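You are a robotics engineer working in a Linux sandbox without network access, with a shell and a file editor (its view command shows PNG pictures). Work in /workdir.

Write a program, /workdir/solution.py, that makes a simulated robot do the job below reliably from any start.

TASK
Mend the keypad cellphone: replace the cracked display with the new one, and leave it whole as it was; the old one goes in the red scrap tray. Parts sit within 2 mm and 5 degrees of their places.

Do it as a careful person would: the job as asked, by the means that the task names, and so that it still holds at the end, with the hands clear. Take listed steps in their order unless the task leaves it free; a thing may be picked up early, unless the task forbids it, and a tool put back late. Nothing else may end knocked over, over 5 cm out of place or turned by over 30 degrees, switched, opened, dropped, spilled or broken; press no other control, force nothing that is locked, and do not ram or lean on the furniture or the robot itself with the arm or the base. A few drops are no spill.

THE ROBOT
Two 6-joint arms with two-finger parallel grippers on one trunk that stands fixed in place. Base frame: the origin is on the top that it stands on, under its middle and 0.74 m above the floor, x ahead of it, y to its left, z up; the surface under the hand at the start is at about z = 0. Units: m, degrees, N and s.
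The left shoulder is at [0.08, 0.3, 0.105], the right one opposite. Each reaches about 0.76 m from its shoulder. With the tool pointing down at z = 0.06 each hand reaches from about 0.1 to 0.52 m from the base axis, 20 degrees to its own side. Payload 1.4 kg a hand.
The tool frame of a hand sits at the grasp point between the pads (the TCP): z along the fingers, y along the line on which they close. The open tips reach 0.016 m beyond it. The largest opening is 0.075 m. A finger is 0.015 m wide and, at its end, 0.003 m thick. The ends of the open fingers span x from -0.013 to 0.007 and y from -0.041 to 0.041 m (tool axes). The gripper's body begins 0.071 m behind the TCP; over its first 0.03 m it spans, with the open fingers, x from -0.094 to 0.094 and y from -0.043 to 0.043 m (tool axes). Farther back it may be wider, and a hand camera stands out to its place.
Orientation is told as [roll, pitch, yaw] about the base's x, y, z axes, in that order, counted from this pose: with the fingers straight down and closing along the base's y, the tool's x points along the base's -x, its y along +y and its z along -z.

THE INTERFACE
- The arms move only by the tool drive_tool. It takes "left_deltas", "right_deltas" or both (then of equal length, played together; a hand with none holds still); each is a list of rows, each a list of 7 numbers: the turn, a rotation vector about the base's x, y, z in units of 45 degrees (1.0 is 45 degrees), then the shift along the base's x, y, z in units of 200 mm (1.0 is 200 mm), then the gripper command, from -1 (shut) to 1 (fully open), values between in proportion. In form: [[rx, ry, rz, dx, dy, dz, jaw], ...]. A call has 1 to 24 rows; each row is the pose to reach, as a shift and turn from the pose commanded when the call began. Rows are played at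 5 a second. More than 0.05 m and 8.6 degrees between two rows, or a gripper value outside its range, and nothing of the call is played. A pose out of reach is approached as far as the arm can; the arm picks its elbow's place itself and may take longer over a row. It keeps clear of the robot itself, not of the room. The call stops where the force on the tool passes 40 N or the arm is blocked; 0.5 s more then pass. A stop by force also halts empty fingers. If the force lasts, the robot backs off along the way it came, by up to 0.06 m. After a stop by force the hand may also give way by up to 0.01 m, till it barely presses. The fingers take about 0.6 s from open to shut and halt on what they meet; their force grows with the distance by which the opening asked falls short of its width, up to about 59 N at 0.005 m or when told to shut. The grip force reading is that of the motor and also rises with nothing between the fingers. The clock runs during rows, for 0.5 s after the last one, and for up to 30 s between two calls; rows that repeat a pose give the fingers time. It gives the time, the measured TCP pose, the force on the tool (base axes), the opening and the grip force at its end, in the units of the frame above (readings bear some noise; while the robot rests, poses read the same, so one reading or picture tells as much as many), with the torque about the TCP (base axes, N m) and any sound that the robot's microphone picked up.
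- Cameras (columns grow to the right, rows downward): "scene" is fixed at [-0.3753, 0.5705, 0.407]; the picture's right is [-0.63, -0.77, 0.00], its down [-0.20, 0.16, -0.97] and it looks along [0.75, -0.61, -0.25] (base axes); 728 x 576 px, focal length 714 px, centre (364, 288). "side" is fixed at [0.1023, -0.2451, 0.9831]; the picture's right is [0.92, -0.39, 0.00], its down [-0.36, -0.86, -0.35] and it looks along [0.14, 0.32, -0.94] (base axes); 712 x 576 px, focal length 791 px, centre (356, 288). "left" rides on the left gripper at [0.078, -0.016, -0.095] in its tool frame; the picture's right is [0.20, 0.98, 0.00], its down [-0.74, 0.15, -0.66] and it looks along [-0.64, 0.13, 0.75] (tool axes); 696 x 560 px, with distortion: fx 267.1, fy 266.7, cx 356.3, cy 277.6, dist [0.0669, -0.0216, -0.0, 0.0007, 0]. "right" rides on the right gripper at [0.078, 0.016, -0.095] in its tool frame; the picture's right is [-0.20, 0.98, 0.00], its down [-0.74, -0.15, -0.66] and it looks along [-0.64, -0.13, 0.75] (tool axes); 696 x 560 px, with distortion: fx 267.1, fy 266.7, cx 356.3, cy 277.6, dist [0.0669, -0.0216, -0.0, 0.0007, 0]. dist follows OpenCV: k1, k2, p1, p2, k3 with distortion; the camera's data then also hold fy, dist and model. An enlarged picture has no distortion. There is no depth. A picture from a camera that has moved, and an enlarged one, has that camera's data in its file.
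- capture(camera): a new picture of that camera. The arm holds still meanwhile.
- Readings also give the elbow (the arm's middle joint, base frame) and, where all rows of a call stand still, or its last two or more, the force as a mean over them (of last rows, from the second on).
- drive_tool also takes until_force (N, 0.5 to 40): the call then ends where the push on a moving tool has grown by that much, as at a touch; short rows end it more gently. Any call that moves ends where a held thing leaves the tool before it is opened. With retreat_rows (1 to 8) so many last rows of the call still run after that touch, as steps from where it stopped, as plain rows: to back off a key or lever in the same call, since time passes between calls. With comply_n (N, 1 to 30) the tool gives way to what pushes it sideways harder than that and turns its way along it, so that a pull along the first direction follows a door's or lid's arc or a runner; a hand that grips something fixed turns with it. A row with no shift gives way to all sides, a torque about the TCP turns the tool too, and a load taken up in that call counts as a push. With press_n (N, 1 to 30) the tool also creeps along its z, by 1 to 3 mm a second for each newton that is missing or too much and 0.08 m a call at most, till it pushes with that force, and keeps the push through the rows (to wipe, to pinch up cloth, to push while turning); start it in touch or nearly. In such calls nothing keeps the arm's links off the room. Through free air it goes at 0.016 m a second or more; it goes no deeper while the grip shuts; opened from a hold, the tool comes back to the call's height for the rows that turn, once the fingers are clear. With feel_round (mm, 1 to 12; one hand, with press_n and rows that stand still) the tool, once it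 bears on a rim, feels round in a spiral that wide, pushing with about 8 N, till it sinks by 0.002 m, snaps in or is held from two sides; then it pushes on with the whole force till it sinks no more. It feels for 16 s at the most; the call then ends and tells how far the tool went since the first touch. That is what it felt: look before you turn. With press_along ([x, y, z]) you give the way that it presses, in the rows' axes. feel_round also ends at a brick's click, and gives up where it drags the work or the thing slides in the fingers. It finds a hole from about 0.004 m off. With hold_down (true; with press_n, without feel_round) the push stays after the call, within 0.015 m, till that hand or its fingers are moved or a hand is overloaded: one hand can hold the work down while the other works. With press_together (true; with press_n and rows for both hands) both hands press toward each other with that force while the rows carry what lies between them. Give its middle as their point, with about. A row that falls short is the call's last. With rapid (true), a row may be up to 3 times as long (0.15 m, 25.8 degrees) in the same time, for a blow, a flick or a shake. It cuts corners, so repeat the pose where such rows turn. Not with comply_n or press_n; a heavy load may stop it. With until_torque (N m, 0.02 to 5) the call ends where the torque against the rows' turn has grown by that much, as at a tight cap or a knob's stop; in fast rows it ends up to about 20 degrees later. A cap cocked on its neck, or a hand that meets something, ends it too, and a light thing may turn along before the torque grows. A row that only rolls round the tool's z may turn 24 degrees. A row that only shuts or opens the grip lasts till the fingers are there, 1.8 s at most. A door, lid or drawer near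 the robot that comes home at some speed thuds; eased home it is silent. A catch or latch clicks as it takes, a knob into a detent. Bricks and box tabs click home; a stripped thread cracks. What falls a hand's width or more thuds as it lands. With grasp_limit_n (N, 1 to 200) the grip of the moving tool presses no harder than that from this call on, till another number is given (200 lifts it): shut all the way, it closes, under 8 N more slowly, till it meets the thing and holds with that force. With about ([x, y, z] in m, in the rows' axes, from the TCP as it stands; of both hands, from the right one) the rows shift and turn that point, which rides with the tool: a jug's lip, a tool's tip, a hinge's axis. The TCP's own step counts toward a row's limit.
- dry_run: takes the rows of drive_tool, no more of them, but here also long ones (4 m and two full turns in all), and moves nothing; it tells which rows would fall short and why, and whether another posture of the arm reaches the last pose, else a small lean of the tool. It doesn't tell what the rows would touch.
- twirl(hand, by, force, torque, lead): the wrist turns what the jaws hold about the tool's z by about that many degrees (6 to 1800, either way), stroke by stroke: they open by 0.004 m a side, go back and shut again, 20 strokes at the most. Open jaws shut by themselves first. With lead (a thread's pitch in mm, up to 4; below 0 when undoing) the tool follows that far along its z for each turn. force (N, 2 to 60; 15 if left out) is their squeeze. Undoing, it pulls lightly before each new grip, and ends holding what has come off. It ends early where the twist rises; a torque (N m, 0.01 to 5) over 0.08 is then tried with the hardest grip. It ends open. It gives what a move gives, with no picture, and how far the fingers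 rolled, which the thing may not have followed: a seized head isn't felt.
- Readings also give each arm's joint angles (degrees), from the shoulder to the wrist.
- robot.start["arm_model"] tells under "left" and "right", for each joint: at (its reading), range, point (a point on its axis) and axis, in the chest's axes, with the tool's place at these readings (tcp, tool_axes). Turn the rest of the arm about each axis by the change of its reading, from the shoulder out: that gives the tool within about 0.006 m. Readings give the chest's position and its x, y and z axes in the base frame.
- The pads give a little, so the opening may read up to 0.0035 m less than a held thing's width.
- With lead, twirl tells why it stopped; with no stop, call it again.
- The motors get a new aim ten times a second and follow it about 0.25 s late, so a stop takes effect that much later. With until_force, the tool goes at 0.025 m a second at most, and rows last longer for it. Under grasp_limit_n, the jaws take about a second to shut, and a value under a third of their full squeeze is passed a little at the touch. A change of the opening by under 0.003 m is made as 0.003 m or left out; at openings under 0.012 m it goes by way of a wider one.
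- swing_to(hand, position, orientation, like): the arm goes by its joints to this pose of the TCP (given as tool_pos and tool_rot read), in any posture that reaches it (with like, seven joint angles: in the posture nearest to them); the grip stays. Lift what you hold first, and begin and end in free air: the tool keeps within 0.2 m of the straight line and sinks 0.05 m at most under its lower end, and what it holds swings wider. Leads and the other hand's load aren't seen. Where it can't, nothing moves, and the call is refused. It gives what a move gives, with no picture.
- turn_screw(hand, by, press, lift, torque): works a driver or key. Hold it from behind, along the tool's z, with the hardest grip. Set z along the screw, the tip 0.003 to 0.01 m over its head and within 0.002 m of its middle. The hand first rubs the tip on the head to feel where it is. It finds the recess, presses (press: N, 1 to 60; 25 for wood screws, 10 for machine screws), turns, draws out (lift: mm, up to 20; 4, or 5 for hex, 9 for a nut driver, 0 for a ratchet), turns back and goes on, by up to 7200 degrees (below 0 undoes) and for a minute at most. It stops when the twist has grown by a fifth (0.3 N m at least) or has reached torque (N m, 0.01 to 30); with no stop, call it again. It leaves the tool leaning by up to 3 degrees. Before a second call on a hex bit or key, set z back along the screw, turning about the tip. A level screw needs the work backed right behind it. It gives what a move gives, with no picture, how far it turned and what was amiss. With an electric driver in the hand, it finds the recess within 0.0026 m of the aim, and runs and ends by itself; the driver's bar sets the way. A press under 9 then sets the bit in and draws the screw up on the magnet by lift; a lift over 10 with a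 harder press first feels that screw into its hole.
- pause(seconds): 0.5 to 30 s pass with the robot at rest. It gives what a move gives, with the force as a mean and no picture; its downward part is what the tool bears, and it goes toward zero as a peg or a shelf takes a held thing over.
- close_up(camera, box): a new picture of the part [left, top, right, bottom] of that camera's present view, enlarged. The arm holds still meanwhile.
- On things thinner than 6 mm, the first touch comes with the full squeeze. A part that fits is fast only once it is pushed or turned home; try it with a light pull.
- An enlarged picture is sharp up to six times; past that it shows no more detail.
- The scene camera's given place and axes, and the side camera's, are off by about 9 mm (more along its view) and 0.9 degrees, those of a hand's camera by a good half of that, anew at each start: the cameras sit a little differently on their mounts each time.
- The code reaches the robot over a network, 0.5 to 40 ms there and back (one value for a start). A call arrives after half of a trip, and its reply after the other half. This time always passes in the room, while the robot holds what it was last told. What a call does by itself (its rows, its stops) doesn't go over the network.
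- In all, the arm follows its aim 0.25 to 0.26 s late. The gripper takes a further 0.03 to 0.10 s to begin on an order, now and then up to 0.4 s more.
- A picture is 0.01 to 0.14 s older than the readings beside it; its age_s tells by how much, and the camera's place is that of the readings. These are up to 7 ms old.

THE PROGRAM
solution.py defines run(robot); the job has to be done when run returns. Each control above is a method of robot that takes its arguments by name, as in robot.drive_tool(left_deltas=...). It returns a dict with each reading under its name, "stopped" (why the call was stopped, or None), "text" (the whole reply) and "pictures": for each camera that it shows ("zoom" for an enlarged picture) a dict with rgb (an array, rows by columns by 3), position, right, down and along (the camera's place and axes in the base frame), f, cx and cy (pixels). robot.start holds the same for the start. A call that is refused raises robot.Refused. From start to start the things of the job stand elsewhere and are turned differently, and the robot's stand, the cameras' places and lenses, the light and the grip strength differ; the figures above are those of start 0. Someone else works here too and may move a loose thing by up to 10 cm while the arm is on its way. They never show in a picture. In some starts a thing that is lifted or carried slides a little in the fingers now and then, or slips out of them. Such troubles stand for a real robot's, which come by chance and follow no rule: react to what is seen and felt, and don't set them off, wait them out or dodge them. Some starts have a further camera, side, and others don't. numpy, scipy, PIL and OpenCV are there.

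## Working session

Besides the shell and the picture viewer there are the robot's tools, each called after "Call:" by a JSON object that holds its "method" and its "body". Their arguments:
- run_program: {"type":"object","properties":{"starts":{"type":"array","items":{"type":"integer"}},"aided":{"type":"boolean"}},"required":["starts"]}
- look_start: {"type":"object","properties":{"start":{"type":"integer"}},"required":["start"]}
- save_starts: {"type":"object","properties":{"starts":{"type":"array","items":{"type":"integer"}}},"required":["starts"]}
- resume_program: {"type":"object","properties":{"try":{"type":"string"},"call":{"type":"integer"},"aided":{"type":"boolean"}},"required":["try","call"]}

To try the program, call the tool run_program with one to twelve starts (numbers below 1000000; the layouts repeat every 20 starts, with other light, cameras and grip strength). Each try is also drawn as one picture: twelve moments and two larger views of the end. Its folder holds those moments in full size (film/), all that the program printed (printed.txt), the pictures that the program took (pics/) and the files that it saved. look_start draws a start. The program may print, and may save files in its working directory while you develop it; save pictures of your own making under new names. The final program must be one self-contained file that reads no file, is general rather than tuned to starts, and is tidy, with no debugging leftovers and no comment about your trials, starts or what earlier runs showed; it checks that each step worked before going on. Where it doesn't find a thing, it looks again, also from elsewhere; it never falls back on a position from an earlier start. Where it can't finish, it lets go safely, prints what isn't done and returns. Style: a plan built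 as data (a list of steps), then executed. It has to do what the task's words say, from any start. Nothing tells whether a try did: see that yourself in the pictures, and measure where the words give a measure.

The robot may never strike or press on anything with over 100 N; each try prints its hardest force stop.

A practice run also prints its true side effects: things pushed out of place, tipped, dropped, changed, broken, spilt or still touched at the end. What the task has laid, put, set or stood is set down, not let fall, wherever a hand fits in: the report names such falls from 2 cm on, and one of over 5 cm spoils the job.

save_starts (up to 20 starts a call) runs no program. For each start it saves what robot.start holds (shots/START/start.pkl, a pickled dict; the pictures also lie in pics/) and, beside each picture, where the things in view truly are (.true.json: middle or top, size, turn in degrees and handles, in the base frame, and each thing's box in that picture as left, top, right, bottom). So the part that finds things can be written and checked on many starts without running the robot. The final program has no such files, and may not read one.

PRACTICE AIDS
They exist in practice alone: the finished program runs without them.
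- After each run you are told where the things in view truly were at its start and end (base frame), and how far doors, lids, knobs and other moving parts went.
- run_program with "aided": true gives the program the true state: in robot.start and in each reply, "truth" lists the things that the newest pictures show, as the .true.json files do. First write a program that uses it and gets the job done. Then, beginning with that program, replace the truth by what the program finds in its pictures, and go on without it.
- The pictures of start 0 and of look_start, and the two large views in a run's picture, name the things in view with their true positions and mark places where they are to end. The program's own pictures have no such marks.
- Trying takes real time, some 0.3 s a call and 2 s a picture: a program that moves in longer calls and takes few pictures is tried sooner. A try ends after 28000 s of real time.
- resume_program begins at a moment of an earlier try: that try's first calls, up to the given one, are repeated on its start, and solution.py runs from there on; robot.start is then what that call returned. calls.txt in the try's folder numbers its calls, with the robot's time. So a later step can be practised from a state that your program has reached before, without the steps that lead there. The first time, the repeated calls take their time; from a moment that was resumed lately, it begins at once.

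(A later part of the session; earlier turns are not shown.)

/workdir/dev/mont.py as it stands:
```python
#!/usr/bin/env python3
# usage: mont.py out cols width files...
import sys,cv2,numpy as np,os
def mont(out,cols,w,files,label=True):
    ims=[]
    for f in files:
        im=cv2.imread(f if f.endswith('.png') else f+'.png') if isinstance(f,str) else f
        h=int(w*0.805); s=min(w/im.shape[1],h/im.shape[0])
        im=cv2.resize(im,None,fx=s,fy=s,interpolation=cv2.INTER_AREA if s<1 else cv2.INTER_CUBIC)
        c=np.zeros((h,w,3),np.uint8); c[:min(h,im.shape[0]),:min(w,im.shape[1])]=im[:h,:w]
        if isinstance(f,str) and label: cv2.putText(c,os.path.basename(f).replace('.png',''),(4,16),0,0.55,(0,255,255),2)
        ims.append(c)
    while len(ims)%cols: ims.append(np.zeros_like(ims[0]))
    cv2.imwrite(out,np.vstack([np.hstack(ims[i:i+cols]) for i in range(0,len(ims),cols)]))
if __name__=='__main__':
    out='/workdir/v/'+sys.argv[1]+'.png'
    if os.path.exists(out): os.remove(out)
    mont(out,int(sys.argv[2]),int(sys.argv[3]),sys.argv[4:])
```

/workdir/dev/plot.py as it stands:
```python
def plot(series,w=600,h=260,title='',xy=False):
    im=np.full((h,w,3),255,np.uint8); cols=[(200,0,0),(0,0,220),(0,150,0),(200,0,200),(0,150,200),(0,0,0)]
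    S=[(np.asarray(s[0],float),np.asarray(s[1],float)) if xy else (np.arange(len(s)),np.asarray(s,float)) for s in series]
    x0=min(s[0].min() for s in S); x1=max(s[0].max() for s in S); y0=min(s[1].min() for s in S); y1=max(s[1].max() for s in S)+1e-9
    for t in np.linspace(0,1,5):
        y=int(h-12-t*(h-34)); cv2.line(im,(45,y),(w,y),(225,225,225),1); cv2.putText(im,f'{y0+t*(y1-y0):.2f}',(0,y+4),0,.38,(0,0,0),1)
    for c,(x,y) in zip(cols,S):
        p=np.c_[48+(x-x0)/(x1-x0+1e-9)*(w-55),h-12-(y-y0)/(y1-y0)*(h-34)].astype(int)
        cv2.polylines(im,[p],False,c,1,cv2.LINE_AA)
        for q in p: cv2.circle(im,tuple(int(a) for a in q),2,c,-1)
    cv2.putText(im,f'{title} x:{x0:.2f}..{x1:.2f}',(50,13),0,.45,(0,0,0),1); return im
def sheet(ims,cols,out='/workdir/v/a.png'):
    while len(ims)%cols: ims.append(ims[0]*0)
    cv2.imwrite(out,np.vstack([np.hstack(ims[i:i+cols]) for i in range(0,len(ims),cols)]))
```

```bash
cd /workdir; cat src/b_shapes.py src/c_vision.py
```

```text
# ----------------------------------------------------------------------------------------- shapes

# How the logarithm of (red, green, blue) changes on entering an outline; ANY stands for any change.
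ANY, LIGHT, DARK, RED, GREEN, BLUE, YELLOW = range(7)
TONES = np.array([(0, 0, 0), (0.58, 0.58, 0.58), (-0.58, -0.58, -0.58), (1, -0.5, -0.5),
                  (-0.8, 1, -0.2), (-1, 0.3, 0.7), (0.6, 0.4, -1)])
# An edge is sharp from everywhere, or only where the wall at it faces toward or away from the eye.
ALWAYS, NEAR, FAR = 0, 1, -1
RIB_ROWS, RIB_TOP, PEDESTAL_TOP, TRAY_FLOOR = (-75, 0, 75), 12, 12, 4


def box(x0, x1, y0, y1, radius=0, facets=4):
    """A rectangle, anticlockwise from its corner at (x1, y1)."""
    corners = np.array([(x1, y1), (x0, y1), (x0, y0), (x1, y0)], float)
    if not radius:
        return corners
    centres = corners - radius * np.array([(1, 1), (-1, 1), (-1, -1), (1, -1)])
    angles = np.radians(90 * np.arange(4)[:, None] + np.linspace(0, 90, facets + 1))
    return (centres[:, None] + radius * np.stack([np.cos(angles), np.sin(angles)], -1)).reshape(-1, 2)


def slab(length, width, radius=0, facets=4):
    return box(-length / 2, length / 2, -width / 2, width / 2, radius, facets)


def cuboid(size, margin=0):
    """The corners of a box that stands on the origin, widened by a margin."""
    return np.array([(x, y, z) for x, y in slab(size[0] + 2 * margin, size[1] + 2 * margin) for z in (0, size[2])])


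def disc(x, y, radius, facets=16):
    angles = np.arange(facets) * 2 * np.pi / facets
    return np.c_[x + radius * np.cos(angles), y + radius * np.sin(angles)]


class Shape:
    """Points on the edges of a rigid thing, and the convex solids by which it hides things."""

    def __init__(self):
        self.points, self.along, self.outward = np.zeros((3, 0, 3))
        self.tone, self.facing = np.zeros((2, 0), int)
        self.solids = []
        self.mark = None  # the tone of the edges by which it is told from its like

    def segment(self, start, end, outward, tone, count, facing=ALWAYS):
        start, run = np.array(start, float), np.subtract(end, start)
        self.points = np.r_[self.points, start + run * (np.arange(count)[:, None] + 0.5) / count]
        self.along = np.r_[self.along, [run / norm(run)] * count]
        self.outward = np.r_[self.outward, [outward] * count]
        self.tone = np.r_[self.tone, [tone] * count]
        self.facing = np.r_[self.facing, [facing] * count]
        return self

    def edge(self, outline, z, tone, facing=ALWAYS, step=2.0, sides=None):
        """Add a level outline, or the listed sides of it."""
        for side in range(len(outline)) if sides is None else sides:
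            start, end = np.array(outline[side]), np.array(outline[(side + 1) % len(outline)])
            length = norm(end - start)
            dx, dy = (end - start) / length
            self.segment((*start, z), (*end, z), (dy, -dx, 0), tone, max(1, round(length / step)), facing)
        return self

    def hull(self, corners):
        self.solids.append(np.unique(ConvexHull(corners).equations.round(5), axis=0))
        return self

    def solid(self, outline, bottom, top):
        return self.hull([(x, y, z) for x, y in outline for z in (bottom, top)])

    def block(self, outline, bottom, top, tone, step=2.0, sides=None):
        """Add a solid with upright walls, and its silhouette."""
        self.edge(outline, bottom, tone, NEAR, step, sides).edge(outline, top, tone, FAR, step, sides)
        return self.solid(outline, bottom, top)

    def placed(self, frame):
        shape = copy.copy(self)
        shape.points = apply(frame, self.points)
        shape.along, shape.outward = self.along @ frame[:3, :3].T, self.outward @ frame[:3, :3].T
        shape.solids = [faces @ inv(frame) for faces in self.solids]
        return shape

    def __add__(self, other):
        shape = Shape()
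        for name in ("points", "along", "outward", "tone", "facing"):
            setattr(shape, name, np.r_[getattr(self, name), getattr(other, name)])
        shape.solids = self.solids + other.solids
        return shape

    def hides(self, eye, points, margin):
        """Which points lie behind the solids, grown by the margin, as seen from the eye."""
        hidden = np.zeros(len(points), bool)
        for faces in self.solids:
            rate = (points - eye) @ faces[:, :3].T + 1e-9
            crossing = (margin - faces[:, :3] @ eye - faces[:, 3]) / rate
            enters = np.where(rate < 0, crossing, 0).max(1, initial=0)
            hidden |= enters < np.where(rate > 0, crossing, 1).min(1, initial=1)
        return hidden


@functools.lru_cache
def gripper(gap):
    """The fingers and the body of a hand, in its tool's frame."""
    shape = Shape()
    for side in (1, -1):
        def at(x, out, z):
            return x, side * (gap / 2 + out), z

        def section(z, back, thickness):
            return [at(x, out, z) for x in (6.5, back) for out in (0, thickness)]

        shape.segment(at(6.5, 2.91, 14), at(6.5, 6.85, -8), (0, side, 0), DARK, 14)
        shape.segment(at(6.5, 8.5, -14), at(6.5, 15, -29.5), (0, side, 0), DARK, 10)
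        shape.segment(at(5, 0, 15.3), at(-4, 0, 15.3), (0, -side, 0), DARK, 8, NEAR)
        shape.segment(at(-5.94, 0, 14), at(-23.5, 0.3, -6), (0, -side, 0), DARK, 12, NEAR)
        shape.segment(at(6, 1.1, 16), at(6, 2, 16), (0, 0, 1), DARK, 4)
        shape.hull(section(16, -5, 2.7) + section(-11, -29, 6.6))
        shape.hull(section(-11, -29, 6.6) + section(-50, -80, 22))
    return shape.solid(box(-90, 10, -65, 65), -110, -50)


def vice():
    """The vice with the phone's front shell in it; x runs from the keypad to the camera end."""
    shape = Shape().edge(box(-93.4, 93.8, -44.1, 43.6), 4.8, LIGHT, step=2.5)
    for x, y in itertools.product((-86, 86), (-36, 36)):
        shape.edge(disc(x, y, 3.85, 12), 7, LIGHT)
    jaw, rim = box(-70, -56, -13.1, 12.75), slab(112.1, 47.1, 9)
    shape.edge(jaw, 23.1, BLUE, step=1.2).edge(jaw, 6.8, DARK, NEAR, step=1, sides=[1])
    shape.edge(box(56, 69.5, -12.9, 12.6), 23.1, BLUE, FAR, sides=(0, 2, 3))
    shape.edge(rim, 23.65, DARK, FAR).edge(rim, 22, DARK, NEAR)
    shape.edge(box(-50, -8, -18, 18, 3), 23.9, LIGHT, step=1.5, sides=(4, 9, 14, 19))
    for x, y in itertools.product(np.arange(-45.5, -13, 8), (-11.5, 0, 11.5)):
        shape.edge(disc(x, y, 1.35, 6), 23.9, LIGHT)
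    for x, y in itertools.product((-48, 48), (-14, 14)):
        shape.solid(disc(x, y, 3.5, 8), 23, 27)
    shape.solid(box(-70, -55, -13, 13), 6, 22.9).solid(box(55, 70, -13, 13), 6, 22.9)
    return shape.solid(slab(100, 36), 6, 22).solid(box(74, 100, -11, 11), 6, 21).solid(slab(111.6, 46.6, 9), 22, 23)


def ribbed_rest():
    shape = Shape().block(slab(150, 220), 1.2, 3, BLUE, step=5)
    for x, y in itertools.product((-45, -15, 15, 45), RIB_ROWS):
        rib = box(x - 2.8, x + 2.8, y - 12.8, y + 12.8)
        shape.edge(rib, RIB_TOP, LIGHT, step=6).solid(rib, 3, RIB_TOP)
    return shape


def spare_rest():
    return Shape().block(slab(80, 70), 1.2, 3, BLUE, step=3)


def scrap_tray():
    return Shape().block(slab(130, 100, 8), 1, 24, RED, step=3)


def display(new):
    """The back of a display: a new one bears a green spot, the cracked one a red cross."""
    shape = Shape().edge(box(-21.9, 22.1, -17.6, 17.6), 3.8, ANY, FAR, step=1.5).solid(slab(44, 35), 0, 3.7)
    shape.edge(box(-22, -12, -11, 11), 3.8, YELLOW, step=1.2, sides=(0, 2, 3))
    shape.edge(box(-20.5, -17.4, -9.1, 9.1), 3.8, LIGHT, step=1.5)
    if new:
        shape.edge(disc(6.1, 2.05, 6.5, 24), 3.8, GREEN)
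    else:
        for angle in (45, -45):
            shape += Shape().edge(slab(23, 1.5), 3.8, RED, sides=(0, 2)).placed(pose(5.15, 1, yaw=angle))
    shape.mark = GREEN if new else RED
    return shape


def board():
    shape = Shape().edge(slab(107.1, 42.05, 7.5), 1, ANY).solid(slab(107, 42, 7.5), 0, 0.9)
    for shield in (box(5.95, 40.05, -15.05, 15.05), box(-30.1, -4.1, -9.05, 8.95)):
        shape.edge(shield, 2.75, LIGHT, step=1.5)
    shape.edge(box(-25.9, -10.2, -5.9, 5.85), 2.75, YELLOW, step=1.5)
    return shape.edge(disc(48, 14, 3.05), 1, LIGHT).edge(disc(-48, 14, 3.05), 1, LIGHT)


def chassis():
    body, rim = box(-56.1, 56.1, -23.35, 23.5, 9), box(-54.5, 54.3, -21.8, 21.8, 7.5, 2)
    shape = Shape().block(body, 0.25, 6.95, ANY, step=2.5).edge(body, 6.95, LIGHT, NEAR, step=2.5)
    for end in ([(-24.7, 21.8), *rim[3:9], (-24.7, -21.8)], [(29.2, -21.8), *rim[9:], *rim[:3], (29.2, 21.8)]):
        shape.edge(end, 12.1, ANY, FAR, step=2.5, sides=range(7)).edge(end, 12.1, LIGHT, NEAR, sides=range(7))
        shape.edge(end, 12.1, LIGHT, sides=[7]).solid(end, 7, 12.1)
    for x, y in itertools.product((-24.5, 19), (-22, 17.4)):
        shape.solid(box(x, x + 10, y, y + 4.6), 7, 12.1)
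    shape.edge(box(-15.6, 20.5, -11, 11.1), 7.1, LIGHT, step=1.5)
    return shape.edge(disc(43.9, 8, 3.9), 12.7, DARK).edge(disc(39.9, -7.95, 5.9, 24), 12.7, DARK)


def battery():
    label = box(-26.1, 21.4, -16.9, 16.85)
    shape = Shape().edge(label, 5.5, LIGHT, FAR, step=1.5, sides=(0, 1, 2)).edge(label, 5.5, LIGHT, step=1, sides=[3])
    shape.edge(box(-22.5, -13.5, -13.4, -4.4), 5.5, DARK, step=1, sides=(1, 2))
    for y in (5, 8, 11):
        shape.edge(box(23.65, 26.55, y - 0.9, y + 0.9), 5.5, YELLOW, step=1.5)
    return shape.solid(slab(53, 34), 0, 5.2)


def cover():
    body = slab(113.2, 47.7, 9.5)
    shape = Shape().edge(body, 6, RED, FAR, step=2.5).edge(body, 0, RED, NEAR, step=2.5, sides=(4, 14))
    shape.edge(box(-55.4, 55.5, -22.8, 23.2, 8.5), 6.95, LIGHT, NEAR, step=2.5).solid(body, 0, 6.2)
    for x in 34.6 + 2.2 * np.arange(5):
        shape.segment((x, -12, 7.35), (x, -4, 7.35), (-1, 0, 0), DARK, 3)
    return shape.edge(disc(43.6, 7.95, 4.8), 7.35, BLUE).edge(disc(43.6, 7.95, 3.5), 7.35, DARK)


# ----------------------------------------------------------------------------------------- vision

SCATTER = np.r_[np.zeros((1, 6)), np.random.default_rng(0).normal(size=(39, 6))]


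@dataclass
class Fit:
    """Where a shape was seen, the share of its edge points that met an edge, and how many were in view.

    The share is low if the shape's mark is missing: that tells the two displays apart.
    """
    frame: np.ndarray
    share: float
    count: int

    @property
    def merit(self):
        return self.share * self.count / (self.count + 30)


class View:
    """A picture of a hand's camera, with the camera's frame and the gripper that is in the way."""

    def __init__(self, picture, camera, blinds=None):
        rgb, self.focal = picture["rgb"], picture["f"]
        self.centre = np.array([picture["cx"], picture["cy"]]) - 0.5
        if picture.get("dist") is not None:
            ideal = np.array([[self.focal, 0, self.centre[0]], [0, self.focal, self.centre[1]], [0, 0, 1]])
            lens = ideal.copy()
            lens[1, 1] = picture["fy"]
            maps = cv2.initUndistortRectifyMap(lens, np.array(picture["dist"]), None, ideal, rgb.shape[1::-1], cv2.CV_32F)
            rgb = cv2.remap(rgb, *maps, cv2.INTER_LINEAR, borderMode=cv2.BORDER_REPLICATE)
        self.log = cv2.GaussianBlur(np.log(rgb.astype(np.float32) + 12), (0, 0), 0.7)
        self.size = np.array(rgb.shape[1::-1])
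        self.camera, self.eye, self.blinds = camera, camera[:3, 3], blinds or Shape()

    def behind(self, shape):
        """The same view, with one more shape in the way."""
        view = copy.copy(self)
        view.blinds = self.blinds + shape
        return view

    def project(self, points):
        local = apply(inv(self.camera), points)
        return local[..., :2] / np.maximum(local[..., 2:], 1) * self.focal + self.centre

    def scale(self, frame):
        """Pixels to the millimetre at a frame's origin."""
        return self.focal / max(apply(inv(self.camera), frame[:3, 3])[2], 50)

    def visible(self, shape, frame):
        """The indices of the shape's edge points that the picture should show."""
        eye, points = apply(inv(frame), self.eye), apply(frame, shape.points)
        pixels = self.project(points)
        shown = shape.facing * ((eye - shape.points) * shape.outward).sum(1) >= 0
        shown &= ((pixels > 4) & (pixels < self.size - 5)).all(1)
        shown &= ~shape.hides(eye, shape.points, -0.25) & ~self.blinds.hides(self.eye, points, 0.8)
        return np.flatnonzero(shown)

    def edges(self, shape, frame, shown, reach, count=4):
        """For each shown point: its normal in the picture, and the distances and weights of the edges along it."""
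        points = shape.points[shown]
        pixels = self.project(apply(frame, points))
        along = self.project(apply(frame, points + 0.1 * shape.along[shown])) - pixels
        along /= norm(along, axis=1)[:, None] + 1e-9
        normal = along[:, ::-1] * (-1, 1)
        outward = self.project(apply(frame, points + 0.1 * shape.outward[shown])) - pixels
        normal *= np.where((outward * normal).sum(1) < 0, -1, 1)[:, None]

        steps = np.arange(-reach - 1, reach + 1.1, 0.5)
        line = pixels[:, None] + steps[:, None] * normal[:, None]
        profile = sum(self.sample(self.log, line + aside * along[:, None]) for aside in (-1.5, 0, 1.5)) / 3
        change, tone = profile[:, :-2] - profile[:, 2:], shape.tone[shown]
        strength = np.where((tone == ANY)[:, None], norm(change, axis=2), (change * TONES[tone][:, None]).sum(2))
        before, here, after = strength[:, :-2], strength[:, 1:-1], strength[:, 2:]
        peaks = here * ((here >= before) & (here > after) & (here > 0.04))
        places = steps[2:-2] + (peaks > 0) * 0.25 * (before - after) / np.minimum(before - 2 * here + after, -1e-9)
        best = np.arange(len(shown))[:, None], np.argsort(-peaks)[:, :count]
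        return normal, places[best], np.minimum(peaks[best] / 0.12, 1)

    @staticmethod
    def sample(image, pixels):
        return cv2.remap(image, pixels.astype(np.float32), None, cv2.INTER_LINEAR, borderMode=cv2.BORDER_REPLICATE)

    def track(self, shape, guess, spread, within=4.0):
        """Refine a frame that is right to within so many millimetres, from many starts at once.

        The spread tells how far the shape is expected to be shifted along and turned about its axes.
        """
        middle = pose(*shape.points.mean(0))
        frame, stiffness, scale = guess @ middle, 1 / np.square(spread), self.scale(guess @ middle)
        for reach, starts in zip(np.geomspace(max(1.4 * within * scale, 4), 2, 4), (40, 20, 10, 1)):
            shown = self.visible(shape, frame @ inv(middle))
            if len(shown) < 8:
                return Fit(guess, 0, len(shown))
            normal, places, weight = self.edges(shape, frame @ inv(middle), shown, round(reach))
            arms, seen = shape.points[shown] - middle[:3, 3], inv(self.camera) @ frame
            local = apply(seen, arms)
            sideways = (local[:, :2] * normal).sum(1) / local[:, 2]
            pull = (np.c_[normal, -sideways] * self.focal / local[:, 2:]) @ seen[:3, :3]
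            slope = np.c_[pull, np.radians(np.cross(arms, pull))]
            squares = (slope[:, :, None] * slope[:, None]).reshape(-1, 36)
            drift = offset(inv(guess @ middle) @ frame)
            motions = SCATTER[:starts] * np.divide(spread, spread[0]) * reach / scale / 3
            for width in np.geomspace(reach / 3, max(0.5, reach / 10), 7):
                miss = (motions @ slope.T)[..., None] - places
                match = 1 / (1 + (miss / width) ** 2)
                trust = weight * (match / width) ** 2
                motions = motions - np.linalg.solve(
                    (trust.sum(2) @ squares).reshape(-1, 6, 6) + np.diag(stiffness),
                    ((trust * miss).sum(2) @ slope + stiffness * (drift + motions))[..., None])[..., 0]
            best = np.argmax((weight * match).max(2).sum(1) - (drift + motions) ** 2 @ stiffness)
            frame = frame @ twist(motions[best])
        met = ((weight > 0) & (abs(miss[best]) < max(0.8, 0.25 * scale))).any(1)
        mark = met[shape.tone[shown] == shape.mark]
        return Fit(frame @ inv(middle), min(met.mean(), 2 * (mark.sum() + 1) / (len(mark) + 1)), len(shown))

    def candidates(self, shape, plane, span, turns, cell, count):
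        """Likely frames of a shape that lies on a plane, within span of the plane's origin."""
        shown = np.flatnonzero((shape.facing == NEAR) | ~shape.hides(np.array([0, 0, 1e3]), shape.points, -0.25))
        shown = shown[np.linspace(0, len(shown) - 1, min(len(shown), 160)).astype(int)]
        inner, border = int(span / cell), int(norm(shape.points[:, :2], axis=1).max() / cell) + 2
        ticks = np.arange(-inner - border, inner + border + 1) * cell
        smooth = cv2.GaussianBlur(self.log, (0, 0), 0.4 * cell * self.scale(plane))

        @functools.cache
        def gradients(z):
            pixels = self.project(apply(plane, np.stack(np.meshgrid(ticks, ticks, z), -1)[:, :, 0]))
            flat = self.sample(smooth, pixels)
            inside = ((pixels > 2) & (pixels < self.size - 3)).all(2)[..., None]
            return [cv2.Sobel(flat, -1, *axis, scale=0.25) * inside for axis in ((1, 0), (0, 1))]

        @functools.cache
        def response(z, tone, sector):
            gx, gy = gradients(z)
            cos, sin = np.cos(sector * np.pi / 12), np.sin(sector * np.pi / 12)
            across, along = -cos * gx - sin * gy, norm(cos * gy - sin * gx, axis=2)
            strength = norm(across, axis=2) if tone == ANY else across @ TONES[tone]
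            return cv2.dilate(np.clip((strength - 1.5 * along) / 0.15, 0, 1).astype(np.float32), np.ones((3, 3)))

        scores = np.zeros((len(turns), 2 * inner + 1, 2 * inner + 1), np.float32)
        for score, turn in zip(scores, turns):
            spin = pose(yaw=turn)
            points, outward = apply(spin, shape.points[shown]), apply(spin, shape.outward[shown])
            sectors = np.round(np.arctan2(outward[:, 1], outward[:, 0]) * 12 / np.pi).astype(int) % 24
            for (x, y, z), tone, sector in zip(points, shape.tone[shown], sectors):
                column, row = border + round(x / cell), border + round(y / cell)
                score += response(2 * cell * round(z / (2 * cell)), tone, sector)[
                    row:row + 2 * inner + 1, column:column + 2 * inner + 1]
            score[:] = cv2.blur(score, (3, 3))
        for _ in range(count):
            turn, row, column = np.unravel_index(scores.argmax(), scores.shape)
            yield plane @ pose((column - inner) * cell, (row - inner) * cell, yaw=turns[turn])
            alike = abs(wrap(np.subtract(turns, turns[turn]))) < 20
            scores[alike, max(row - 3, 0):row + 4, max(column - 3, 0):column + 4] = 0

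    def search(self, shape, plane, span, spread, count=4):
        """The best fit of a shape that lies on or near a plane, turned any way and perhaps aslant."""
        cell = np.clip(span / 40, 1.5, 3)
        frames = [plane, *self.candidates(shape, plane, span, np.arange(0, 360, 5), cell, count)]
        best = max((self.track(shape, frame, spread, 2.5 * cell) for frame in frames), key=lambda fit: fit.merit)
        changes = [np.eye(4), HALF_TURN]
        if best.share < 0.8:
            changes += [pose(roll=12), pose(roll=-12), pose(pitch=12), pose(pitch=-12)]
        return max(best, *(self.track(shape, best.frame @ change, spread) for change in changes), key=lambda fit: fit.merit)
```

```bash
cd /workdir; cat src/e_things.py src/f_job.py
```

```text
# ----------------------------------------------------------------------------------------- things

@dataclass(eq=False)
class Thing:
    """Something on the bench; its frame is in the middle of its underside, as last seen."""
    name: str
    shape: Shape
    size: tuple
    frame: np.ndarray = None
    symmetric: bool = False  # it looks the same after a half turn

    def note(self, frame):
        turned = self.symmetric and self.frame is not None and abs(wrap(heading(frame) - heading(self.frame))) > 90
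        self.frame = frame @ HALF_TURN if turned else frame


@dataclass(eq=False)
class Part(Thing):
    """A part of the phone, which is held across its width."""
    seat: np.ndarray = None  # its frame in the phone
    tips: tuple = None  # how low and how high above its underside the fingers may end
    room: tuple = (7, 12)  # how much wider than the part the fingers open to take it, and to leave it
    squeeze: float = 200
    guides: float = 5.3  # how far above its seat it meets what guides it
    hollow: float = 0  # how far it sinks over the ribs
    clicks: bool = False

    @property
    def grip(self):
        """The tool's frame in the part's; it is high, because the hand sinks a little as it shuts."""
        return pose(z=self.tips[1] - 0.9 + TIPS) @ DOWN


def phone_parts():
    """The parts in the phone, from the shell upward, and the new display."""
    screen = dict(size=(44, 35, 3.9), seat=pose(18, 0, 23), tips=(-1.4, 2.3), squeeze=20, guides=2.3)
    return [
        Part("cracked display", display(new=False), room=(6, 10), **screen),
        Part("board", board(), (107.7, 42.7, 2.7), seat=pose(z=27), tips=(-3.5, -0.4), room=(3.8, 12), squeeze=20,
             guides=3.7),
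        Part("chassis", chassis(), (112, 47, 12.6), seat=pose(z=24.1), tips=(0.3, 4), guides=3.7, clicks=True),
        Part("battery", battery(), (53, 34, 5.3), seat=pose(2.5, 0, 31.2), tips=(-1, 3)),
        Part("back cover", cover(), (113, 48, 7.2), seat=pose(z=31.2), tips=(0.3, 3.8), hollow=6, clicks=True),
    ], Part("new display", display(new=True), room=(6, 3.3), **screen)


def clearance(frame, size, other, other_size):
    """The gap between the ground plans of two boxes, along the axis that parts them most."""
    gaps = []
    for first, first_size, second, second_size in ((frame, size, other, other_size), (other, other_size, frame, size)):
        corners = apply(inv(first) @ second, cuboid(second_size))[:, :2]
        gaps += [*np.maximum(corners.min(0), -corners.max(0)) - np.divide(first_size[:2], 2)]
    return max(gaps)


# ----------------------------------------------------------------------------------------- skills

# How far a thing may be from where it is expected: shifts along and turns about its axes.
ROUGH, CLOSE = (10, 10, 10, 4, 4, 8), (3, 3, 3, 1.5, 1.5, 2)
SEEN, SURE = 0.5, 0.72  # the share of its edges that a thing shows where it is expected, and where it is not
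BEARINGS = {"left": (5, -25, -55, -75, 35, 60), "right": (5, 30, 55, 75, -20)}


class Repair:
    """The arms, what is known of the bench, and the skills that the plan is made of."""

    def __init__(self, robot):
        self.arms = self.left, self.right = Arm(robot, "left"), Arm(robot, "right")
        self.inside, self.new = phone_parts()
        self.parts = {part.name: part for part in (*self.inside, self.new)}
        self.phone = Thing("phone", self.assembly(), (188, 88, 40))
        self.ribs = Thing("ribbed rest", ribbed_rest(), (150, 220, RIB_TOP), symmetric=True)
        self.tray = Thing("scrap tray", scrap_tray(), (130, 100, 25), symmetric=True)
        self.stand = Thing("spare part's rest", spare_rest(), (80, 70, 16), symmetric=True)
        self.fixtures = [self.phone, self.ribs, self.tray, self.stand]

    def assembly(self):
        return sum((part.shape.placed(part.seat) for part in self.inside), vice())

    def use(self, arm):
        """Clear the bench for one arm."""
        for other in self.arms:
            if other is not arm:
                other.park()
        return arm

    def holder(self, part):
        return next((arm for arm in self.arms if arm.part is part), None)

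    # Looking

    def view(self, arm, thing, margin):
        """A close view of a thing; it also tells anew how the hand holds its part."""
        points = apply(thing.frame, cuboid(thing.size, margin))
        if not arm.part:
            return arm.look(points)
        held = arm.tool @ arm.hold
        view = arm.look(np.r_[points, apply(held, cuboid(arm.part.size, 6))])
        fit = view.search(arm.part.shape, held, 12, CLOSE, count=2)
        if fit.share < SEEN:
            raise Lost(arm.part, "is not seen in the hand")
        arm.hold = inv(arm.tool) @ fit.frame
        return view.behind(arm.part.shape.placed(fit.frame))

    def sight(self, arm, thing, span=0):
        """Note where a thing is that lies within a span of where it was."""
        view = self.view(arm, thing, span + 5)
        fit = view.search(thing.shape, thing.frame, span, ROUGH) if span else view.track(thing.shape, thing.frame, CLOSE)
        if fit.share < SEEN or fit.count < 20:
            raise Lost(thing)
        thing.note(fit.frame)

    def spot(self, arm, whole, thing):
        """The best fit of a thing in a whole picture, checked in an enlarged one."""
        bench = arm.bench_at(arm.tool @ DOWN)
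        heights = (0, 14, 28) if isinstance(thing, Part) else (0,)
        fit = max((whole.search(thing.shape, bench @ pose(z=z), 200, ROUGH) for z in heights), key=lambda fit: fit.merit)
        if fit.share > 0.25:
            fit = arm.look(apply(fit.frame, cuboid(thing.size, 20))).search(thing.shape, fit.frame, 15, ROUGH)
        lies = inv(bench) @ fit.frame
        return fit if -30 < lies[2, 3] < 60 and lies[2, 2] > 0.87 and fit.count > 40 else Fit(None, 0, 0)

    def find(self, things, viewpoints):
        """Look for things from one viewpoint after another, until each has shown itself clearly."""
        best = {thing: Fit(None, 0, 0) for thing in things}
        for arm, bearing in viewpoints:
            wanted = [thing for thing in things if best[thing].share < SURE]
            if not wanted:
                break
            self.use(arm).overlook(bearing)
            whole = arm.look()
            for thing in wanted:
                best[thing] = max(best[thing], self.spot(arm, whole, thing), key=lambda fit: fit.share)
        for thing, fit in best.items():
            if fit.share < 0.65:
                raise Trouble(f"the {thing.name} is not found")
            thing.note(fit.frame)

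    def find_again(self, thing):
        """Look for a thing around where it was, and then over the whole bench."""
        near = min(self.arms, key=lambda arm: norm(arm.tool[:2, 3] - thing.frame[:2, 3]))
        bearing = near.chain.polar(thing.frame)[0]
        around = [(near, bearing + aside) for aside in (0, -25, 25) if near.outward * (bearing + aside) > -80]
        self.find([thing], around + [(arm, bearing) for arm in self.arms for bearing in BEARINGS[arm.side]])

    def calibrate(self):
        for arm in self.arms:
            arm.calibrate()

    def inspect(self, arm, thing, span):
        """Look at a thing from as near above it as the hand can get."""
        bearing, radius = arm.chain.polar(thing.frame)[:2]
        self.use(arm).overlook(bearing, min(radius, 410))
        self.sight(arm, thing, span)

    def survey(self):
        """Find the fixtures, and bring the arms' readings into line at one that both can see."""
        left, right = self.arms
        self.find([self.tray, self.stand], [(right, bearing) for bearing in BEARINGS["right"]])
        self.inspect(right, self.stand, span=40)
        right.level = self.stand.frame
        self.find([self.phone, self.ribs], [(left, bearing) for bearing in BEARINGS["left"]])
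        self.inspect(left, self.stand, span=80)
        left.level = self.stand.frame
        shift = left.level[:3, 3] - right.level[:3, 3]
        right.rebase(shift)
        self.tray.frame = pose(*shift) @ self.tray.frame
        self.new.frame = self.stand.frame @ pose(z=PEDESTAL_TOP)
        with contextlib.suppress(Lost):  # if it is gone, it is looked for when it is needed
            self.sight(left, self.new, span=20)

    # Places

    def clear(self, part, spot, gap):
        """Whether there is room for a part and the fingers beside it, short of the leaflet and off the mast."""
        room = (part.size[0], part.size[1] + 30, 0)
        corners = apply(spot, cuboid(room))
        loose = [other for other in self.parts.values() if other is not part and other not in self.inside]
        return (corners[:, 0].max() < self.phone.frame[0, 3] + 50 and corners[:, 0].min() > 100
                and norm(spot[:2, 3]) > 170
                and all(clearance(spot, room, thing.frame, thing.size) > gap for thing in self.fixtures + loose))

    @staticmethod
    def handy(arm, tool):
        return arm.chain.polar(tool)[1] > 170 and arm.chain.reaches(pose(z=25) @ tool, margin=8)

    def grips(self, arm, part):
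        """To fit a part, the left hand needs its camera over the keypad end."""
        return [part.grip] if arm is self.left else [part.grip, HALF_TURN @ part.grip]

    def free_spot(self, giver, taker):
        """A clear place on the bench where one hand can lay its part and the other can take it.

        The middle of the bench is best kept for passing parts from hand to hand.
        """
        part, yaw = giver.part, heading(self.phone.frame)
        middle = np.mean([giver.chain.foot, taker.chain.foot], 0) + (200, 0)
        spots = [(norm(middle - (x, y)) + abs(turn) / 3, x, y, turn) for x in range(120, 400, 10)
                 for y in range(-560, 570, 10) for turn in (0, 45, -45, 90, -90, 135, -135, 180)]
        for gap, (_, x, y, turn) in itertools.product((18, 8), sorted(spots)):
            spot = pose(x, y, yaw=yaw + turn)
            if (self.clear(part, spot, gap) and self.handy(giver, spot @ inv(giver.hold))
                    and any(self.handy(taker, spot @ grip) for grip in self.grips(taker, part))):
                return giver.bench_at(spot)
        raise Trouble(f"there is no free place for the {part.name}")

    # Taking

    def close_in(self, arm, thing, tool, height):
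        """Bring the hand to a height above a pose in a thing's frame, looking on the way."""
        self.use(arm).travel(thing.frame @ tool)
        self.sight(arm, thing, span=60)
        if not arm.chain.reaches(thing.frame @ tool):
            raise Trouble(f"the {thing.name} is out of the {arm.side} hand's reach")
        arm.travel(thing.frame @ tool)
        arm.move(thing.frame @ pose(z=height) @ tool)
        self.sight(arm, thing, span=10)

    def grasp(self, arm, part, grip, thing, place):
        """Shut the fingers on a part that lies at a place in a thing's frame."""
        self.use(arm).rise()
        opening = arm.opening = part.size[1] + part.room[0]

        def miss():
            return offset(inv(thing.frame @ place) @ arm.tool @ pose(z=TIPS), grip @ pose(z=TIPS))

        self.close_in(arm, thing, place @ grip, 16)
        height = 6
        for _ in range(24):
            arm.approach(thing.frame @ place @ pose(z=height) @ grip)
            self.sight(arm, thing)
            x, y, z, *turn = miss()
            if abs(x) > 1.5 or abs(y) > part.room[0] / 4 or norm(turn) > 1.3:
                continue
            height = 0
            if abs(z) > 0.9:
                continue
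            arm.jaws(0, grasp_limit_n=part.squeeze)
            if abs(arm.gap + 1 - part.size[1]) < 1.5 and miss()[2] > part.tips[0] - part.tips[1] + 0.9:
                arm.part, arm.hold = part, inv(arm.tool) @ thing.frame @ place
                return
            missed = arm.gap < part.size[1] - 6
            arm.jaws(opening)
            if missed:
                raise Lost(thing, "was not between the fingers")
        raise Trouble(f"the {part.name} cannot be gripped well")

    def lift(self, arm):
        arm.lift(16)
        arm.part.frame = arm.tool @ arm.hold
        self.view(arm, arm.part, 6)

    def take_out(self, part):
        self.grasp(self.left, part, part.grip, self.phone, part.seat)
        self.left.level = self.phone.frame
        self.inside.remove(part)
        self.phone.shape = self.assembly()
        self.lift(self.left)

    def pick_up(self, part, wanted):
        """Take a part from where it lies: with the wanted hand and grip if that can be, or else with any."""
        ways = [(arm, grip) for arm in self.arms for grip in (part.grip, HALF_TURN @ part.grip)
                if arm.chain.reaches(pose(z=16) @ part.frame @ grip, margin=5)]
        if not ways:
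            raise Trouble(f"the {part.name} lies out of reach")
        arm, grip = max(ways, key=lambda way: (
            way[0] is wanted and self.suits(part, *way), -way[0].chain.polar(part.frame)[1]))
        self.grasp(arm, part, grip, part, np.eye(4))
        self.lift(arm)

    def suits(self, part, arm, grip):
        """Whether a grip is near enough to one that the hand can work with."""
        misses = [offset(grip, good) for good in self.grips(arm, part)]
        return any(norm(miss[:2]) < 6 and abs(miss[2]) < 4 and norm(miss[3:]) < 6 for miss in misses)

    def obtain(self, part, wanted):
        """Get a part into a hand, from wherever it is."""
        for _ in range(8):
            holder = self.holder(part)
            if holder is wanted and self.suits(part, holder, inv(holder.hold)):
                return
            if holder:
                self.lay(holder, wanted)
            elif part in self.inside:
                self.take_out(part)
            else:
                self.pick_up(part, wanted)
        raise Trouble(f"the {part.name} cannot be brought to the {wanted.side} hand")

    # Leaving

    @staticmethod
    def release(arm, room):
        part, arm.part = arm.part, None
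        part.frame = arm.tool @ arm.hold
        arm.jaws(part.size[1] + room)
        arm.lift(18)

    def set_down(self, arm):
        part = arm.part
        if not arm.touch(50):
            raise Trouble(f"the {part.name} meets nothing to stand on")
        self.release(arm, 12)
        self.sight(arm, part, span=10)

    def lay(self, arm, taker):
        """Lay the held part on the bench, within a hand's reach."""
        tool = self.free_spot(arm, taker) @ inv(arm.hold)
        self.use(arm).travel(tool)
        arm.move(pose(z=15) @ tool)
        self.set_down(arm)

    def lay_on(self, arm, support, place):
        """Lay the held part at a place in the frame of a support."""
        self.close_in(arm, support, place @ inv(arm.hold), 30)
        arm.level = support.frame
        arm.move(support.frame @ pose(z=8) @ place @ inv(arm.hold))
        self.set_down(arm)

    def put_aside(self, part, rank=None):
        """Lay a part on the row of ribs with this rank from the farthest, or else on the bench."""
        arm = self.left
        self.obtain(part, arm)
        if rank is not None:
            row = sorted(RIB_ROWS, key=lambda y: -arm.chain.polar(self.ribs.frame @ pose(y=y))[1])[rank]
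            for yaw in (0, 180):
                place = pose(0, row, RIB_TOP - part.hollow, yaw=yaw)
                if self.handy(arm, self.ribs.frame @ place @ inv(arm.hold)):
                    return self.lay_on(arm, self.ribs, place)
        self.lay(arm, arm)

    def in_tray(self, part):
        if part in self.inside or self.holder(part):
            return False
        x, y, z = apply(inv(self.tray.frame), part.frame[:3, 3])
        return abs(x) < 50 and abs(y) < 38 and z < 15

    def discard(self, part):
        if self.in_tray(part):
            return
        places = [pose(x, y, TRAY_FLOOR, yaw=yaw) for x, y in ((0, 0), *slab(50, 20)) for yaw in (0, 180)]

        def within_reach(arm, grip):
            return [place for place in places if self.handy(arm, self.tray.frame @ place @ grip)]

        arm = self.left if within_reach(self.left, part.grip) else self.right
        self.obtain(part, arm)
        self.lay_on(arm, self.tray, (within_reach(arm, inv(arm.hold)) or places)[0])
        if not self.in_tray(part):
            raise Trouble(f"the {part.name} is not in the tray")

    # Fitting

    def misfit(self, part):
        """How far the ends of the held part are to the side of its seat, and how far it is above it."""
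        self.sight(self.left, self.phone)
        x, y, z, _, _, yaw = offset(inv(self.phone.frame @ part.seat) @ self.left.tool @ self.left.hold)
        return np.hypot(x, abs(y) + np.radians(abs(yaw)) * part.size[0] / 3), z

    def guide_in(self, part):
        """Line the held part up over its seat and lower it, again and again until its guides take it."""
        arm, phone = self.left, self.phone
        self.close_in(arm, phone, part.seat @ inv(arm.hold), part.guides + 10)
        for attempt in range(30):
            if not self.suits(part, arm, inv(arm.hold)):
                raise Trouble(f"the {part.name} has shifted in the fingers")
            arm.approach(phone.frame @ pose(z=part.guides + 1.5) @ part.seat @ inv(arm.hold))
            aside, height = self.misfit(part)
            if aside < 0.6 + 0.03 * attempt:
                arm.touch(height + 6)
                if self.misfit(part)[1] < 0.55 * part.guides:
                    return
        raise Trouble(f"the {part.name} does not go into its seat")

    def seated(self, part):
        """Whether a part that has been let go lies in its seat."""
        view = self.view(self.left, self.phone, 5)
        fit = view.track(part.shape, self.phone.frame @ part.seat, CLOSE)
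        base = view.behind(part.shape.placed(fit.frame)).track(self.phone.shape, self.phone.frame, CLOSE)
        if min(fit.share, base.share) < SEEN:
            raise Lost(part)
        part.frame, self.phone.frame = fit.frame, base.frame
        corners = cuboid(part.size)[::2]
        off = apply(inv(base.frame @ part.seat) @ fit.frame, corners) - corners
        return norm(off[:, :2], axis=1).max() < 1.8 and off[:, 2].max() < 0.7 * part.guides

    def put_in(self, part):
        arm = self.left
        self.obtain(part, arm)
        self.guide_in(part)
        arm.sounds = ""
        if part.clicks:
            arm.drive(np.zeros((15, 6)), press_n=25)
        self.release(arm, part.room[1])
        if not self.seated(part):
            raise Trouble(f"the {part.name} is not in its seat")
        if part.clicks and arm.sounds.rfind("snap") <= arm.sounds.rfind("pop"):
            raise Trouble(f"the {part.name} did not click home")
        self.inside.append(part)
        self.phone.shape = self.assembly()

    # Ending

    def withdraw(self):
        for arm in self.arms:
            arm.park()

    def recover(self, trouble):
        """Get the hands off the bench, and look for what went missing."""
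        for arm in self.arms:
            arm.rise()
        if isinstance(trouble, Lost):
            holder = self.holder(trouble.thing)
            if holder:
                self.lay(holder, holder)
            else:
                self.find_again(trouble.thing)


PLAN = [
    ("calibrate",),
    ("survey",),
    ("put_aside", "back cover", 0),
    ("put_aside", "battery", 2),
    ("put_aside", "chassis"),
    ("put_aside", "board", 1),
    ("discard", "cracked display"),
    ("put_in", "new display"),
    ("put_in", "board"),
    ("put_in", "chassis"),
    ("put_in", "battery"),
    ("put_in", "back cover"),
    ("withdraw",),
]


def run(robot):
    repair = Repair(robot)
    for skill, *details in PLAN:
        trouble = None
        for attempt in range(6):
            try:
                if trouble:
                    repair.recover(trouble)
                getattr(repair, skill)(*(repair.parts.get(detail, detail) for detail in details))
                break
            except (Trouble, robot.Refused) as caught:
                trouble = caught
        else:
            print("Not done:", skill, *details[:1], trouble)
            return
```

```bash
cd /workdir; cat dev/debug.py dev/rep.py dev/fits.py dev/new.py; ls runs/018_start17 | head -20
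```

```text
# ---- development only
import pickle, time, sys, traceback, os
np.set_printoptions(precision=2, suppress=True, linewidth=220)
_log = open('log.txt', 'w'); _D = dict(n=0, calls=0, depth=0, R=None, pic=None, truth=None, t=0); _fits = []
def six(T): return np.r_[T[:3, 3], Rotation.from_matrix(T[:3, :3]).as_euler('xyz', degrees=True)]
def f6(v): return '[' + ' '.join(f'{x:.2f}' for x in v) + ']'
def LOG(*a): print(f"{_D['calls']:4d}", *a, file=_log, flush=True)
def _name(shape):
    R = _D['R']
    for t in ([*R.parts.values(), *R.fixtures] if R else []):
        if t.shape is shape: return t.name
    return f'shape{len(shape.points)}'
class _Robot:
    def __init__(s, robot): s._r = robot; s.start = robot.start; s.Refused = robot.Refused
    def __getattr__(s, k):
        def call(**kw):
            r = getattr(s._r, k)(**kw); _D['calls'] += 1; _D['t'] = r.get('t', _D['t'])
            if r.get('truth'): _D['truth'] = r['truth']
            if k == 'drive_tool':
                side = 'left' if 'left_deltas' in kw else 'right'; rows = kw[side + '_deltas']; last = np.array(rows[-1])
                R = _D['R']; T = pose(*np.multiply(r[side + '_tool_pos'], 1000) + (getattr(R, side).bias if R else 0), *r[side + '_tool_rot']); rel = ''
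                if R and R.phone.frame is not None:
                    arm = R.left if side == 'left' else R.right
                    if arm.part is not None and norm(T[:2, 3] - R.phone.frame[:2, 3]) < 40:
                        rel = 'SEAT ' + f6(six(inv(R.phone.frame @ arm.part.seat) @ T @ DOWN @ arm.hold))
                extra = [l for l in r['text'].split('\n') if l and not l.startswith(('left', 'right', 't:', 'chest', 'stops so far'))]
                LOG(f"   {side[0]} {len(rows)}x{f6(np.r_[last[3:6] * 200, last[:3] * 45])}", {a: b for a, b in kw.items() if 'deltas' not in a} or '', rel or 'T ' + f6(six(T)),
                    'F', r[side + '_contact_force'], f"gap {r[side + '_finger_gap'] * 1000:.1f}", (r['stopped'] or '').replace('the force on the tool changed by as much as until_force', 'touch')[:110], extra or '')
            elif 'pictures' in r and r['pictures']:
                p = list(r['pictures'].values())[0]; _D['pic'] = _D['calls']
                cv2.imwrite(f"q{_D['calls']:04d}.jpg", p['rgb'][:, :, ::-1], [cv2.IMWRITE_JPEG_QUALITY, 97, cv2.IMWRITE_JPEG_SAMPLING_FACTOR, cv2.IMWRITE_JPEG_SAMPLING_FACTOR_444])
                _D['lens'] = {a: b for a, b in p.items() if a != 'rgb'}
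            return r
        return call
def _wrap_fit(name):
    plain = getattr(View, name)
    def method(self, shape, guess, *a, **kw):
        _D['depth'] += 1; t0 = time.process_time()
        try: fit = plain(self, shape, guess, *a, **kw)
        finally: _D['depth'] -= 1
        if not _D['depth']:
            LOG(f"  {name} q{_D['pic']} {_name(shape)} {fit.share:.2f}/{fit.count} moved {f6(six(inv(guess) @ fit.frame))} at {f6(six(fit.frame))} {time.process_time() - t0:.1f}s")
            R = _D['R']
            _fits.append(dict(pic=_D['pic'], lens=_D['lens'], camera=self.camera, blinds=self.blinds.solids, name=_name(shape), shape=vars(shape), guess=guess, frame=fit.frame, share=fit.share, count=fit.count, kind=name, args=a, kw=kw,
                              step=_D.get('step'), inside=[p.name for p in R.inside], tools=[x.tool for x in R.arms], held=[x.part and x.part.name for x in R.arms]))
        return fit
    setattr(View, name, method)
_wrap_fit('track'); _wrap_fit('search')
def _state(R):
    return dict(arms=[{k: (v.name if isinstance(v, Thing) else v) for k, v in vars(a).items() if k not in ('robot', 'chain')} | {'chain': vars(a.chain)} for a in R.arms],
                things={t.name: {k: v for k, v in vars(t).items() if k in ('frame', 'seat')} for t in [*R.parts.values(), *R.fixtures]}, inside=[p.name for p in R.inside])
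def _restore(R, S):
    for a, d in zip(R.arms, S['arms']):
        vars(a.chain).update(d.pop('chain')); vars(a).update(d); a.part = R.parts.get(a.part)
    for t in [*R.parts.values(), *R.fixtures]: vars(t).update(S['things'][t.name])
    R.inside = [R.parts[n] for n in S['inside']]; R.phone.shape = R.assembly()
def _wrap_skill(name):
    plain = getattr(Repair, name)
    def method(self, *a, **kw):
        top = not _D.get('in'); _D['in'] = _D.get('in', 0) + 1; _D['R'] = self
        text = name + ' ' + ' '.join(getattr(x, 'name', getattr(x, 'side', '')) for x in a if not isinstance(x, np.ndarray))
        if top: _D['step'] = text; pickle.dump(_state(self), open(f"state{_D['calls']}.pkl", 'wb'))
        LOG('==' if top else '--', text, f"t={_D['t']}")
        try: return plain(self, *a, **kw)
        except Trouble as e:
            if not getattr(e, 'told', 0): e.told = 1; LOG('!!', repr(e)); print(_D['calls'], _D['step'], '!!', e)
            raise
        finally:
            _D['in'] -= 1
            if top and _D['truth']: LOG('truth', '; '.join(f"{t['name']} {(np.array(t['centre']) * 1000).round(1).tolist()} {t.get('yaw')} {t.get('tilt')}" for t in _D['truth'] if t['name'] not in ('leaflet', 'scrap')))
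    setattr(Repair, name, method)
for _n in vars(Repair).copy():
    if not _n.startswith('_') and _n not in ('assembly', 'view', 'sight', 'clear', 'handy', 'grips', 'use', 'suits', 'spot', 'holder', 'release', 'in_tray', 'misfit', 'close_in', 'lift', 'obtain', 'set_down'): _wrap_skill(_n)
_misfit = Repair.misfit
def _m(self, part):
    r = _misfit(self, part); LOG('MISS', part.name, f6(offset(inv(self.phone.frame @ part.seat) @ self.left.tool @ self.left.hold)), 'hold', f6(offset(inv(self.left.hold), part.grip))); return r
Repair.misfit = _m
_seated = Repair.seated
def _s(self, part):
    r = _seated(self, part); LOG('SEATED', part.name, r, f6(offset(inv(self.phone.frame @ part.seat) @ part.frame))); return r
Repair.seated = _s
_lift = Repair.lift
def _l(self, arm):
    _lift(self, arm); LOG('HOLD', arm.part.name, f6(offset(inv(arm.hold), arm.part.grip)))
Repair.lift = _l
_run = run
def run(robot):
    t0 = time.process_time()
    try:
        RESUME = globals().get('RESUME')
        if RESUME:
            S = pickle.load(open(RESUME[0], 'rb')); _D['calls'] = int(RESUME[0].split('state')[-1][:-4])
            robot.start = {**pickle.load(open('/workdir/shots/0/start.pkl', 'rb')), **{k: v for k, v in robot.start.items() if k != 'pictures'}}
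            init = Repair.__init__
            def again(self, r): init(self, r); _restore(self, S)
            Repair.__init__ = again; del PLAN[:RESUME[1]]
        _run(_Robot(robot))
    except Exception as e:
        LOG(traceback.format_exc()); print('FAILED', _D['calls'], _D.get('step'), repr(e))
    pickle.dump(_fits, open('fits.pkl', 'wb')); print(f"calls {_D['calls']} t {_D['t']} cpu {time.process_time() - t0:.0f}")
def rep(f,a,b):
    f='/workdir/'+f; s=open(f).read(); assert s.count(a)==1,(f,s.count(a),a); open(f,'w').write(s.replace(a,b))
def cut(f,a,b,new):
    f='/workdir/'+f; s=open(f).read(); i=s.index(a); j=s.index(b,i) if b else len(s); open(f,'w').write(s[:i]+new+s[j:])
#!/usr/bin/env python3
# usage: fits.py RUN cols width pic[:name]...   draws the recorded fits
exec(open('/workdir/dev/new.py').read())
def load(run): return pickle.load(open(f'/workdir/runs/{run}/fits.pkl','rb'))
def view_of(run,f):
    im=cv2.imread(f"/workdir/runs/{run}/q{f['pic']:04d}.jpg")[:,:,::-1]; b=Shape(); b.solids=f['blinds']
    return View({**f['lens'],'rgb':im},f['camera'],b)
def shape_of(f): s=Shape(); vars(s).update(f['shape']); return s
if __name__=='__main__':
    ims=[]; run=None
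    for a in sys.argv[3:]:
        if '_start' in a: run=a; F=load(run); continue
        pic,_,name=a.partition(':'); fs=[f for f in F if f['pic']==int(pic) and name in f['name']]
        ims.append(draw(view_of(run,fs[0]),[(shape_of(f),f['frame'],view_of(run,f)) for f in fs],crop=bool(name)))
    import os; os.path.exists('/workdir/v/a.png') and os.remove('/workdir/v/a.png')
    mont('/workdir/v/a.png',int(sys.argv[1]),int(sys.argv[2]),ims)
import sys,pickle,glob,json,time; sys.path.insert(0,'/workdir/dev')
for f in sorted(glob.glob('/workdir/src/[a-y]_*.py')): exec(open(f).read())
from mont import mont
exec(open('/workdir/dev/plot.py').read())
np.set_printoptions(precision=2,suppress=True,linewidth=220)
def six(T): return np.r_[T[:3,3],Rotation.from_matrix(T[:3,:3]).as_euler('xyz',degrees=True)]
def gam(im,g=0.6): return (255*(im/255.)**g).astype(np.uint8)
def rgbof(v): return np.clip(np.exp(v.log)-12,0,255).astype(np.uint8)
def draw(v,items,up=2,g=0.7,crop=True):
    im=cv2.resize(gam(rgbof(v),g)[:,:,::-1],None,fx=up,fy=up,interpolation=cv2.INTER_CUBIC); allp=[]
    for it in items:
        m,T=it[:2]; u=it[2] if len(it)>2 else v; i=u.visible(m,T)
        if len(i)==0: continue
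        uv=u.project(apply(T,m.points[i])); tg,n,w=edges1(u,m,T,i,2); allp+=list(uv)
        for p,ww,t in zip(uv,w,tg): cv2.circle(im,tuple(np.round(((p+.5)*up-.5)*16).astype(int)),20,(0,255,0) if ww>0 and norm(t-p)<.9 else (255,0,255),-1,cv2.LINE_AA,4)
    if crop and allp:
        a=np.maximum((np.min(allp,0)-12)*up,0).astype(int); b=((np.max(allp,0)+12)*up).astype(int); im=im[a[1]:b[1],a[0]:b[0]]
    return im
def rectify(v,T,z,xr,yr,ppm=6,grid=10):
    X,Y=np.meshgrid(np.arange(xr[0],xr[1],1/ppm),np.arange(yr[1],yr[0],-1/ppm)); im=gam(v.sample(rgbof(v),v.project(apply(T,np.stack([X,Y,X*0+z],-1)))),.6)[:,:,::-1].copy(); o=im.copy()
    for x in range(int(np.ceil(xr[0]/grid))*grid,int(xr[1])+1,grid):
        u=int(round((x-xr[0])*ppm)); cv2.line(o,(u,0),(u,im.shape[0]),(0,255,255),1); cv2.putText(im,str(x),(u+2,12),0,0.4,(0,255,255),1)
    for y in range(int(np.ceil(yr[0]/grid))*grid,int(yr[1])+1,grid):
        u=int(round((yr[1]-y)*ppm)); cv2.line(o,(0,u),(im.shape[1],u),(0,255,255),1); cv2.putText(im,str(y),(2,u-2),0,0.4,(0,255,255),1)
    return cv2.addWeighted(im,0.75,o,0.25,0)

def edges1(v,m,T,i,reach):
    n,p,w=v.edges(m,T,i,reach); k=np.arange(len(i)),(w*np.exp(-.5*(p/(.8*reach))**2)).argmax(1)
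    return v.project(apply(T,m.points[i]))+p[k][:,None]*n,n,w[k]
calls.txt
film
film.png
fits.pkl
log.txt
pics
printed.txt
q0002.jpg
q0004.jpg
q0007.jpg
q0008.jpg
q0009.jpg
q0011.jpg
q0012.jpg
q0014.jpg
q0017.jpg
q0018.jpg
q0020.jpg
q0021.jpg
q0023.jpg
```

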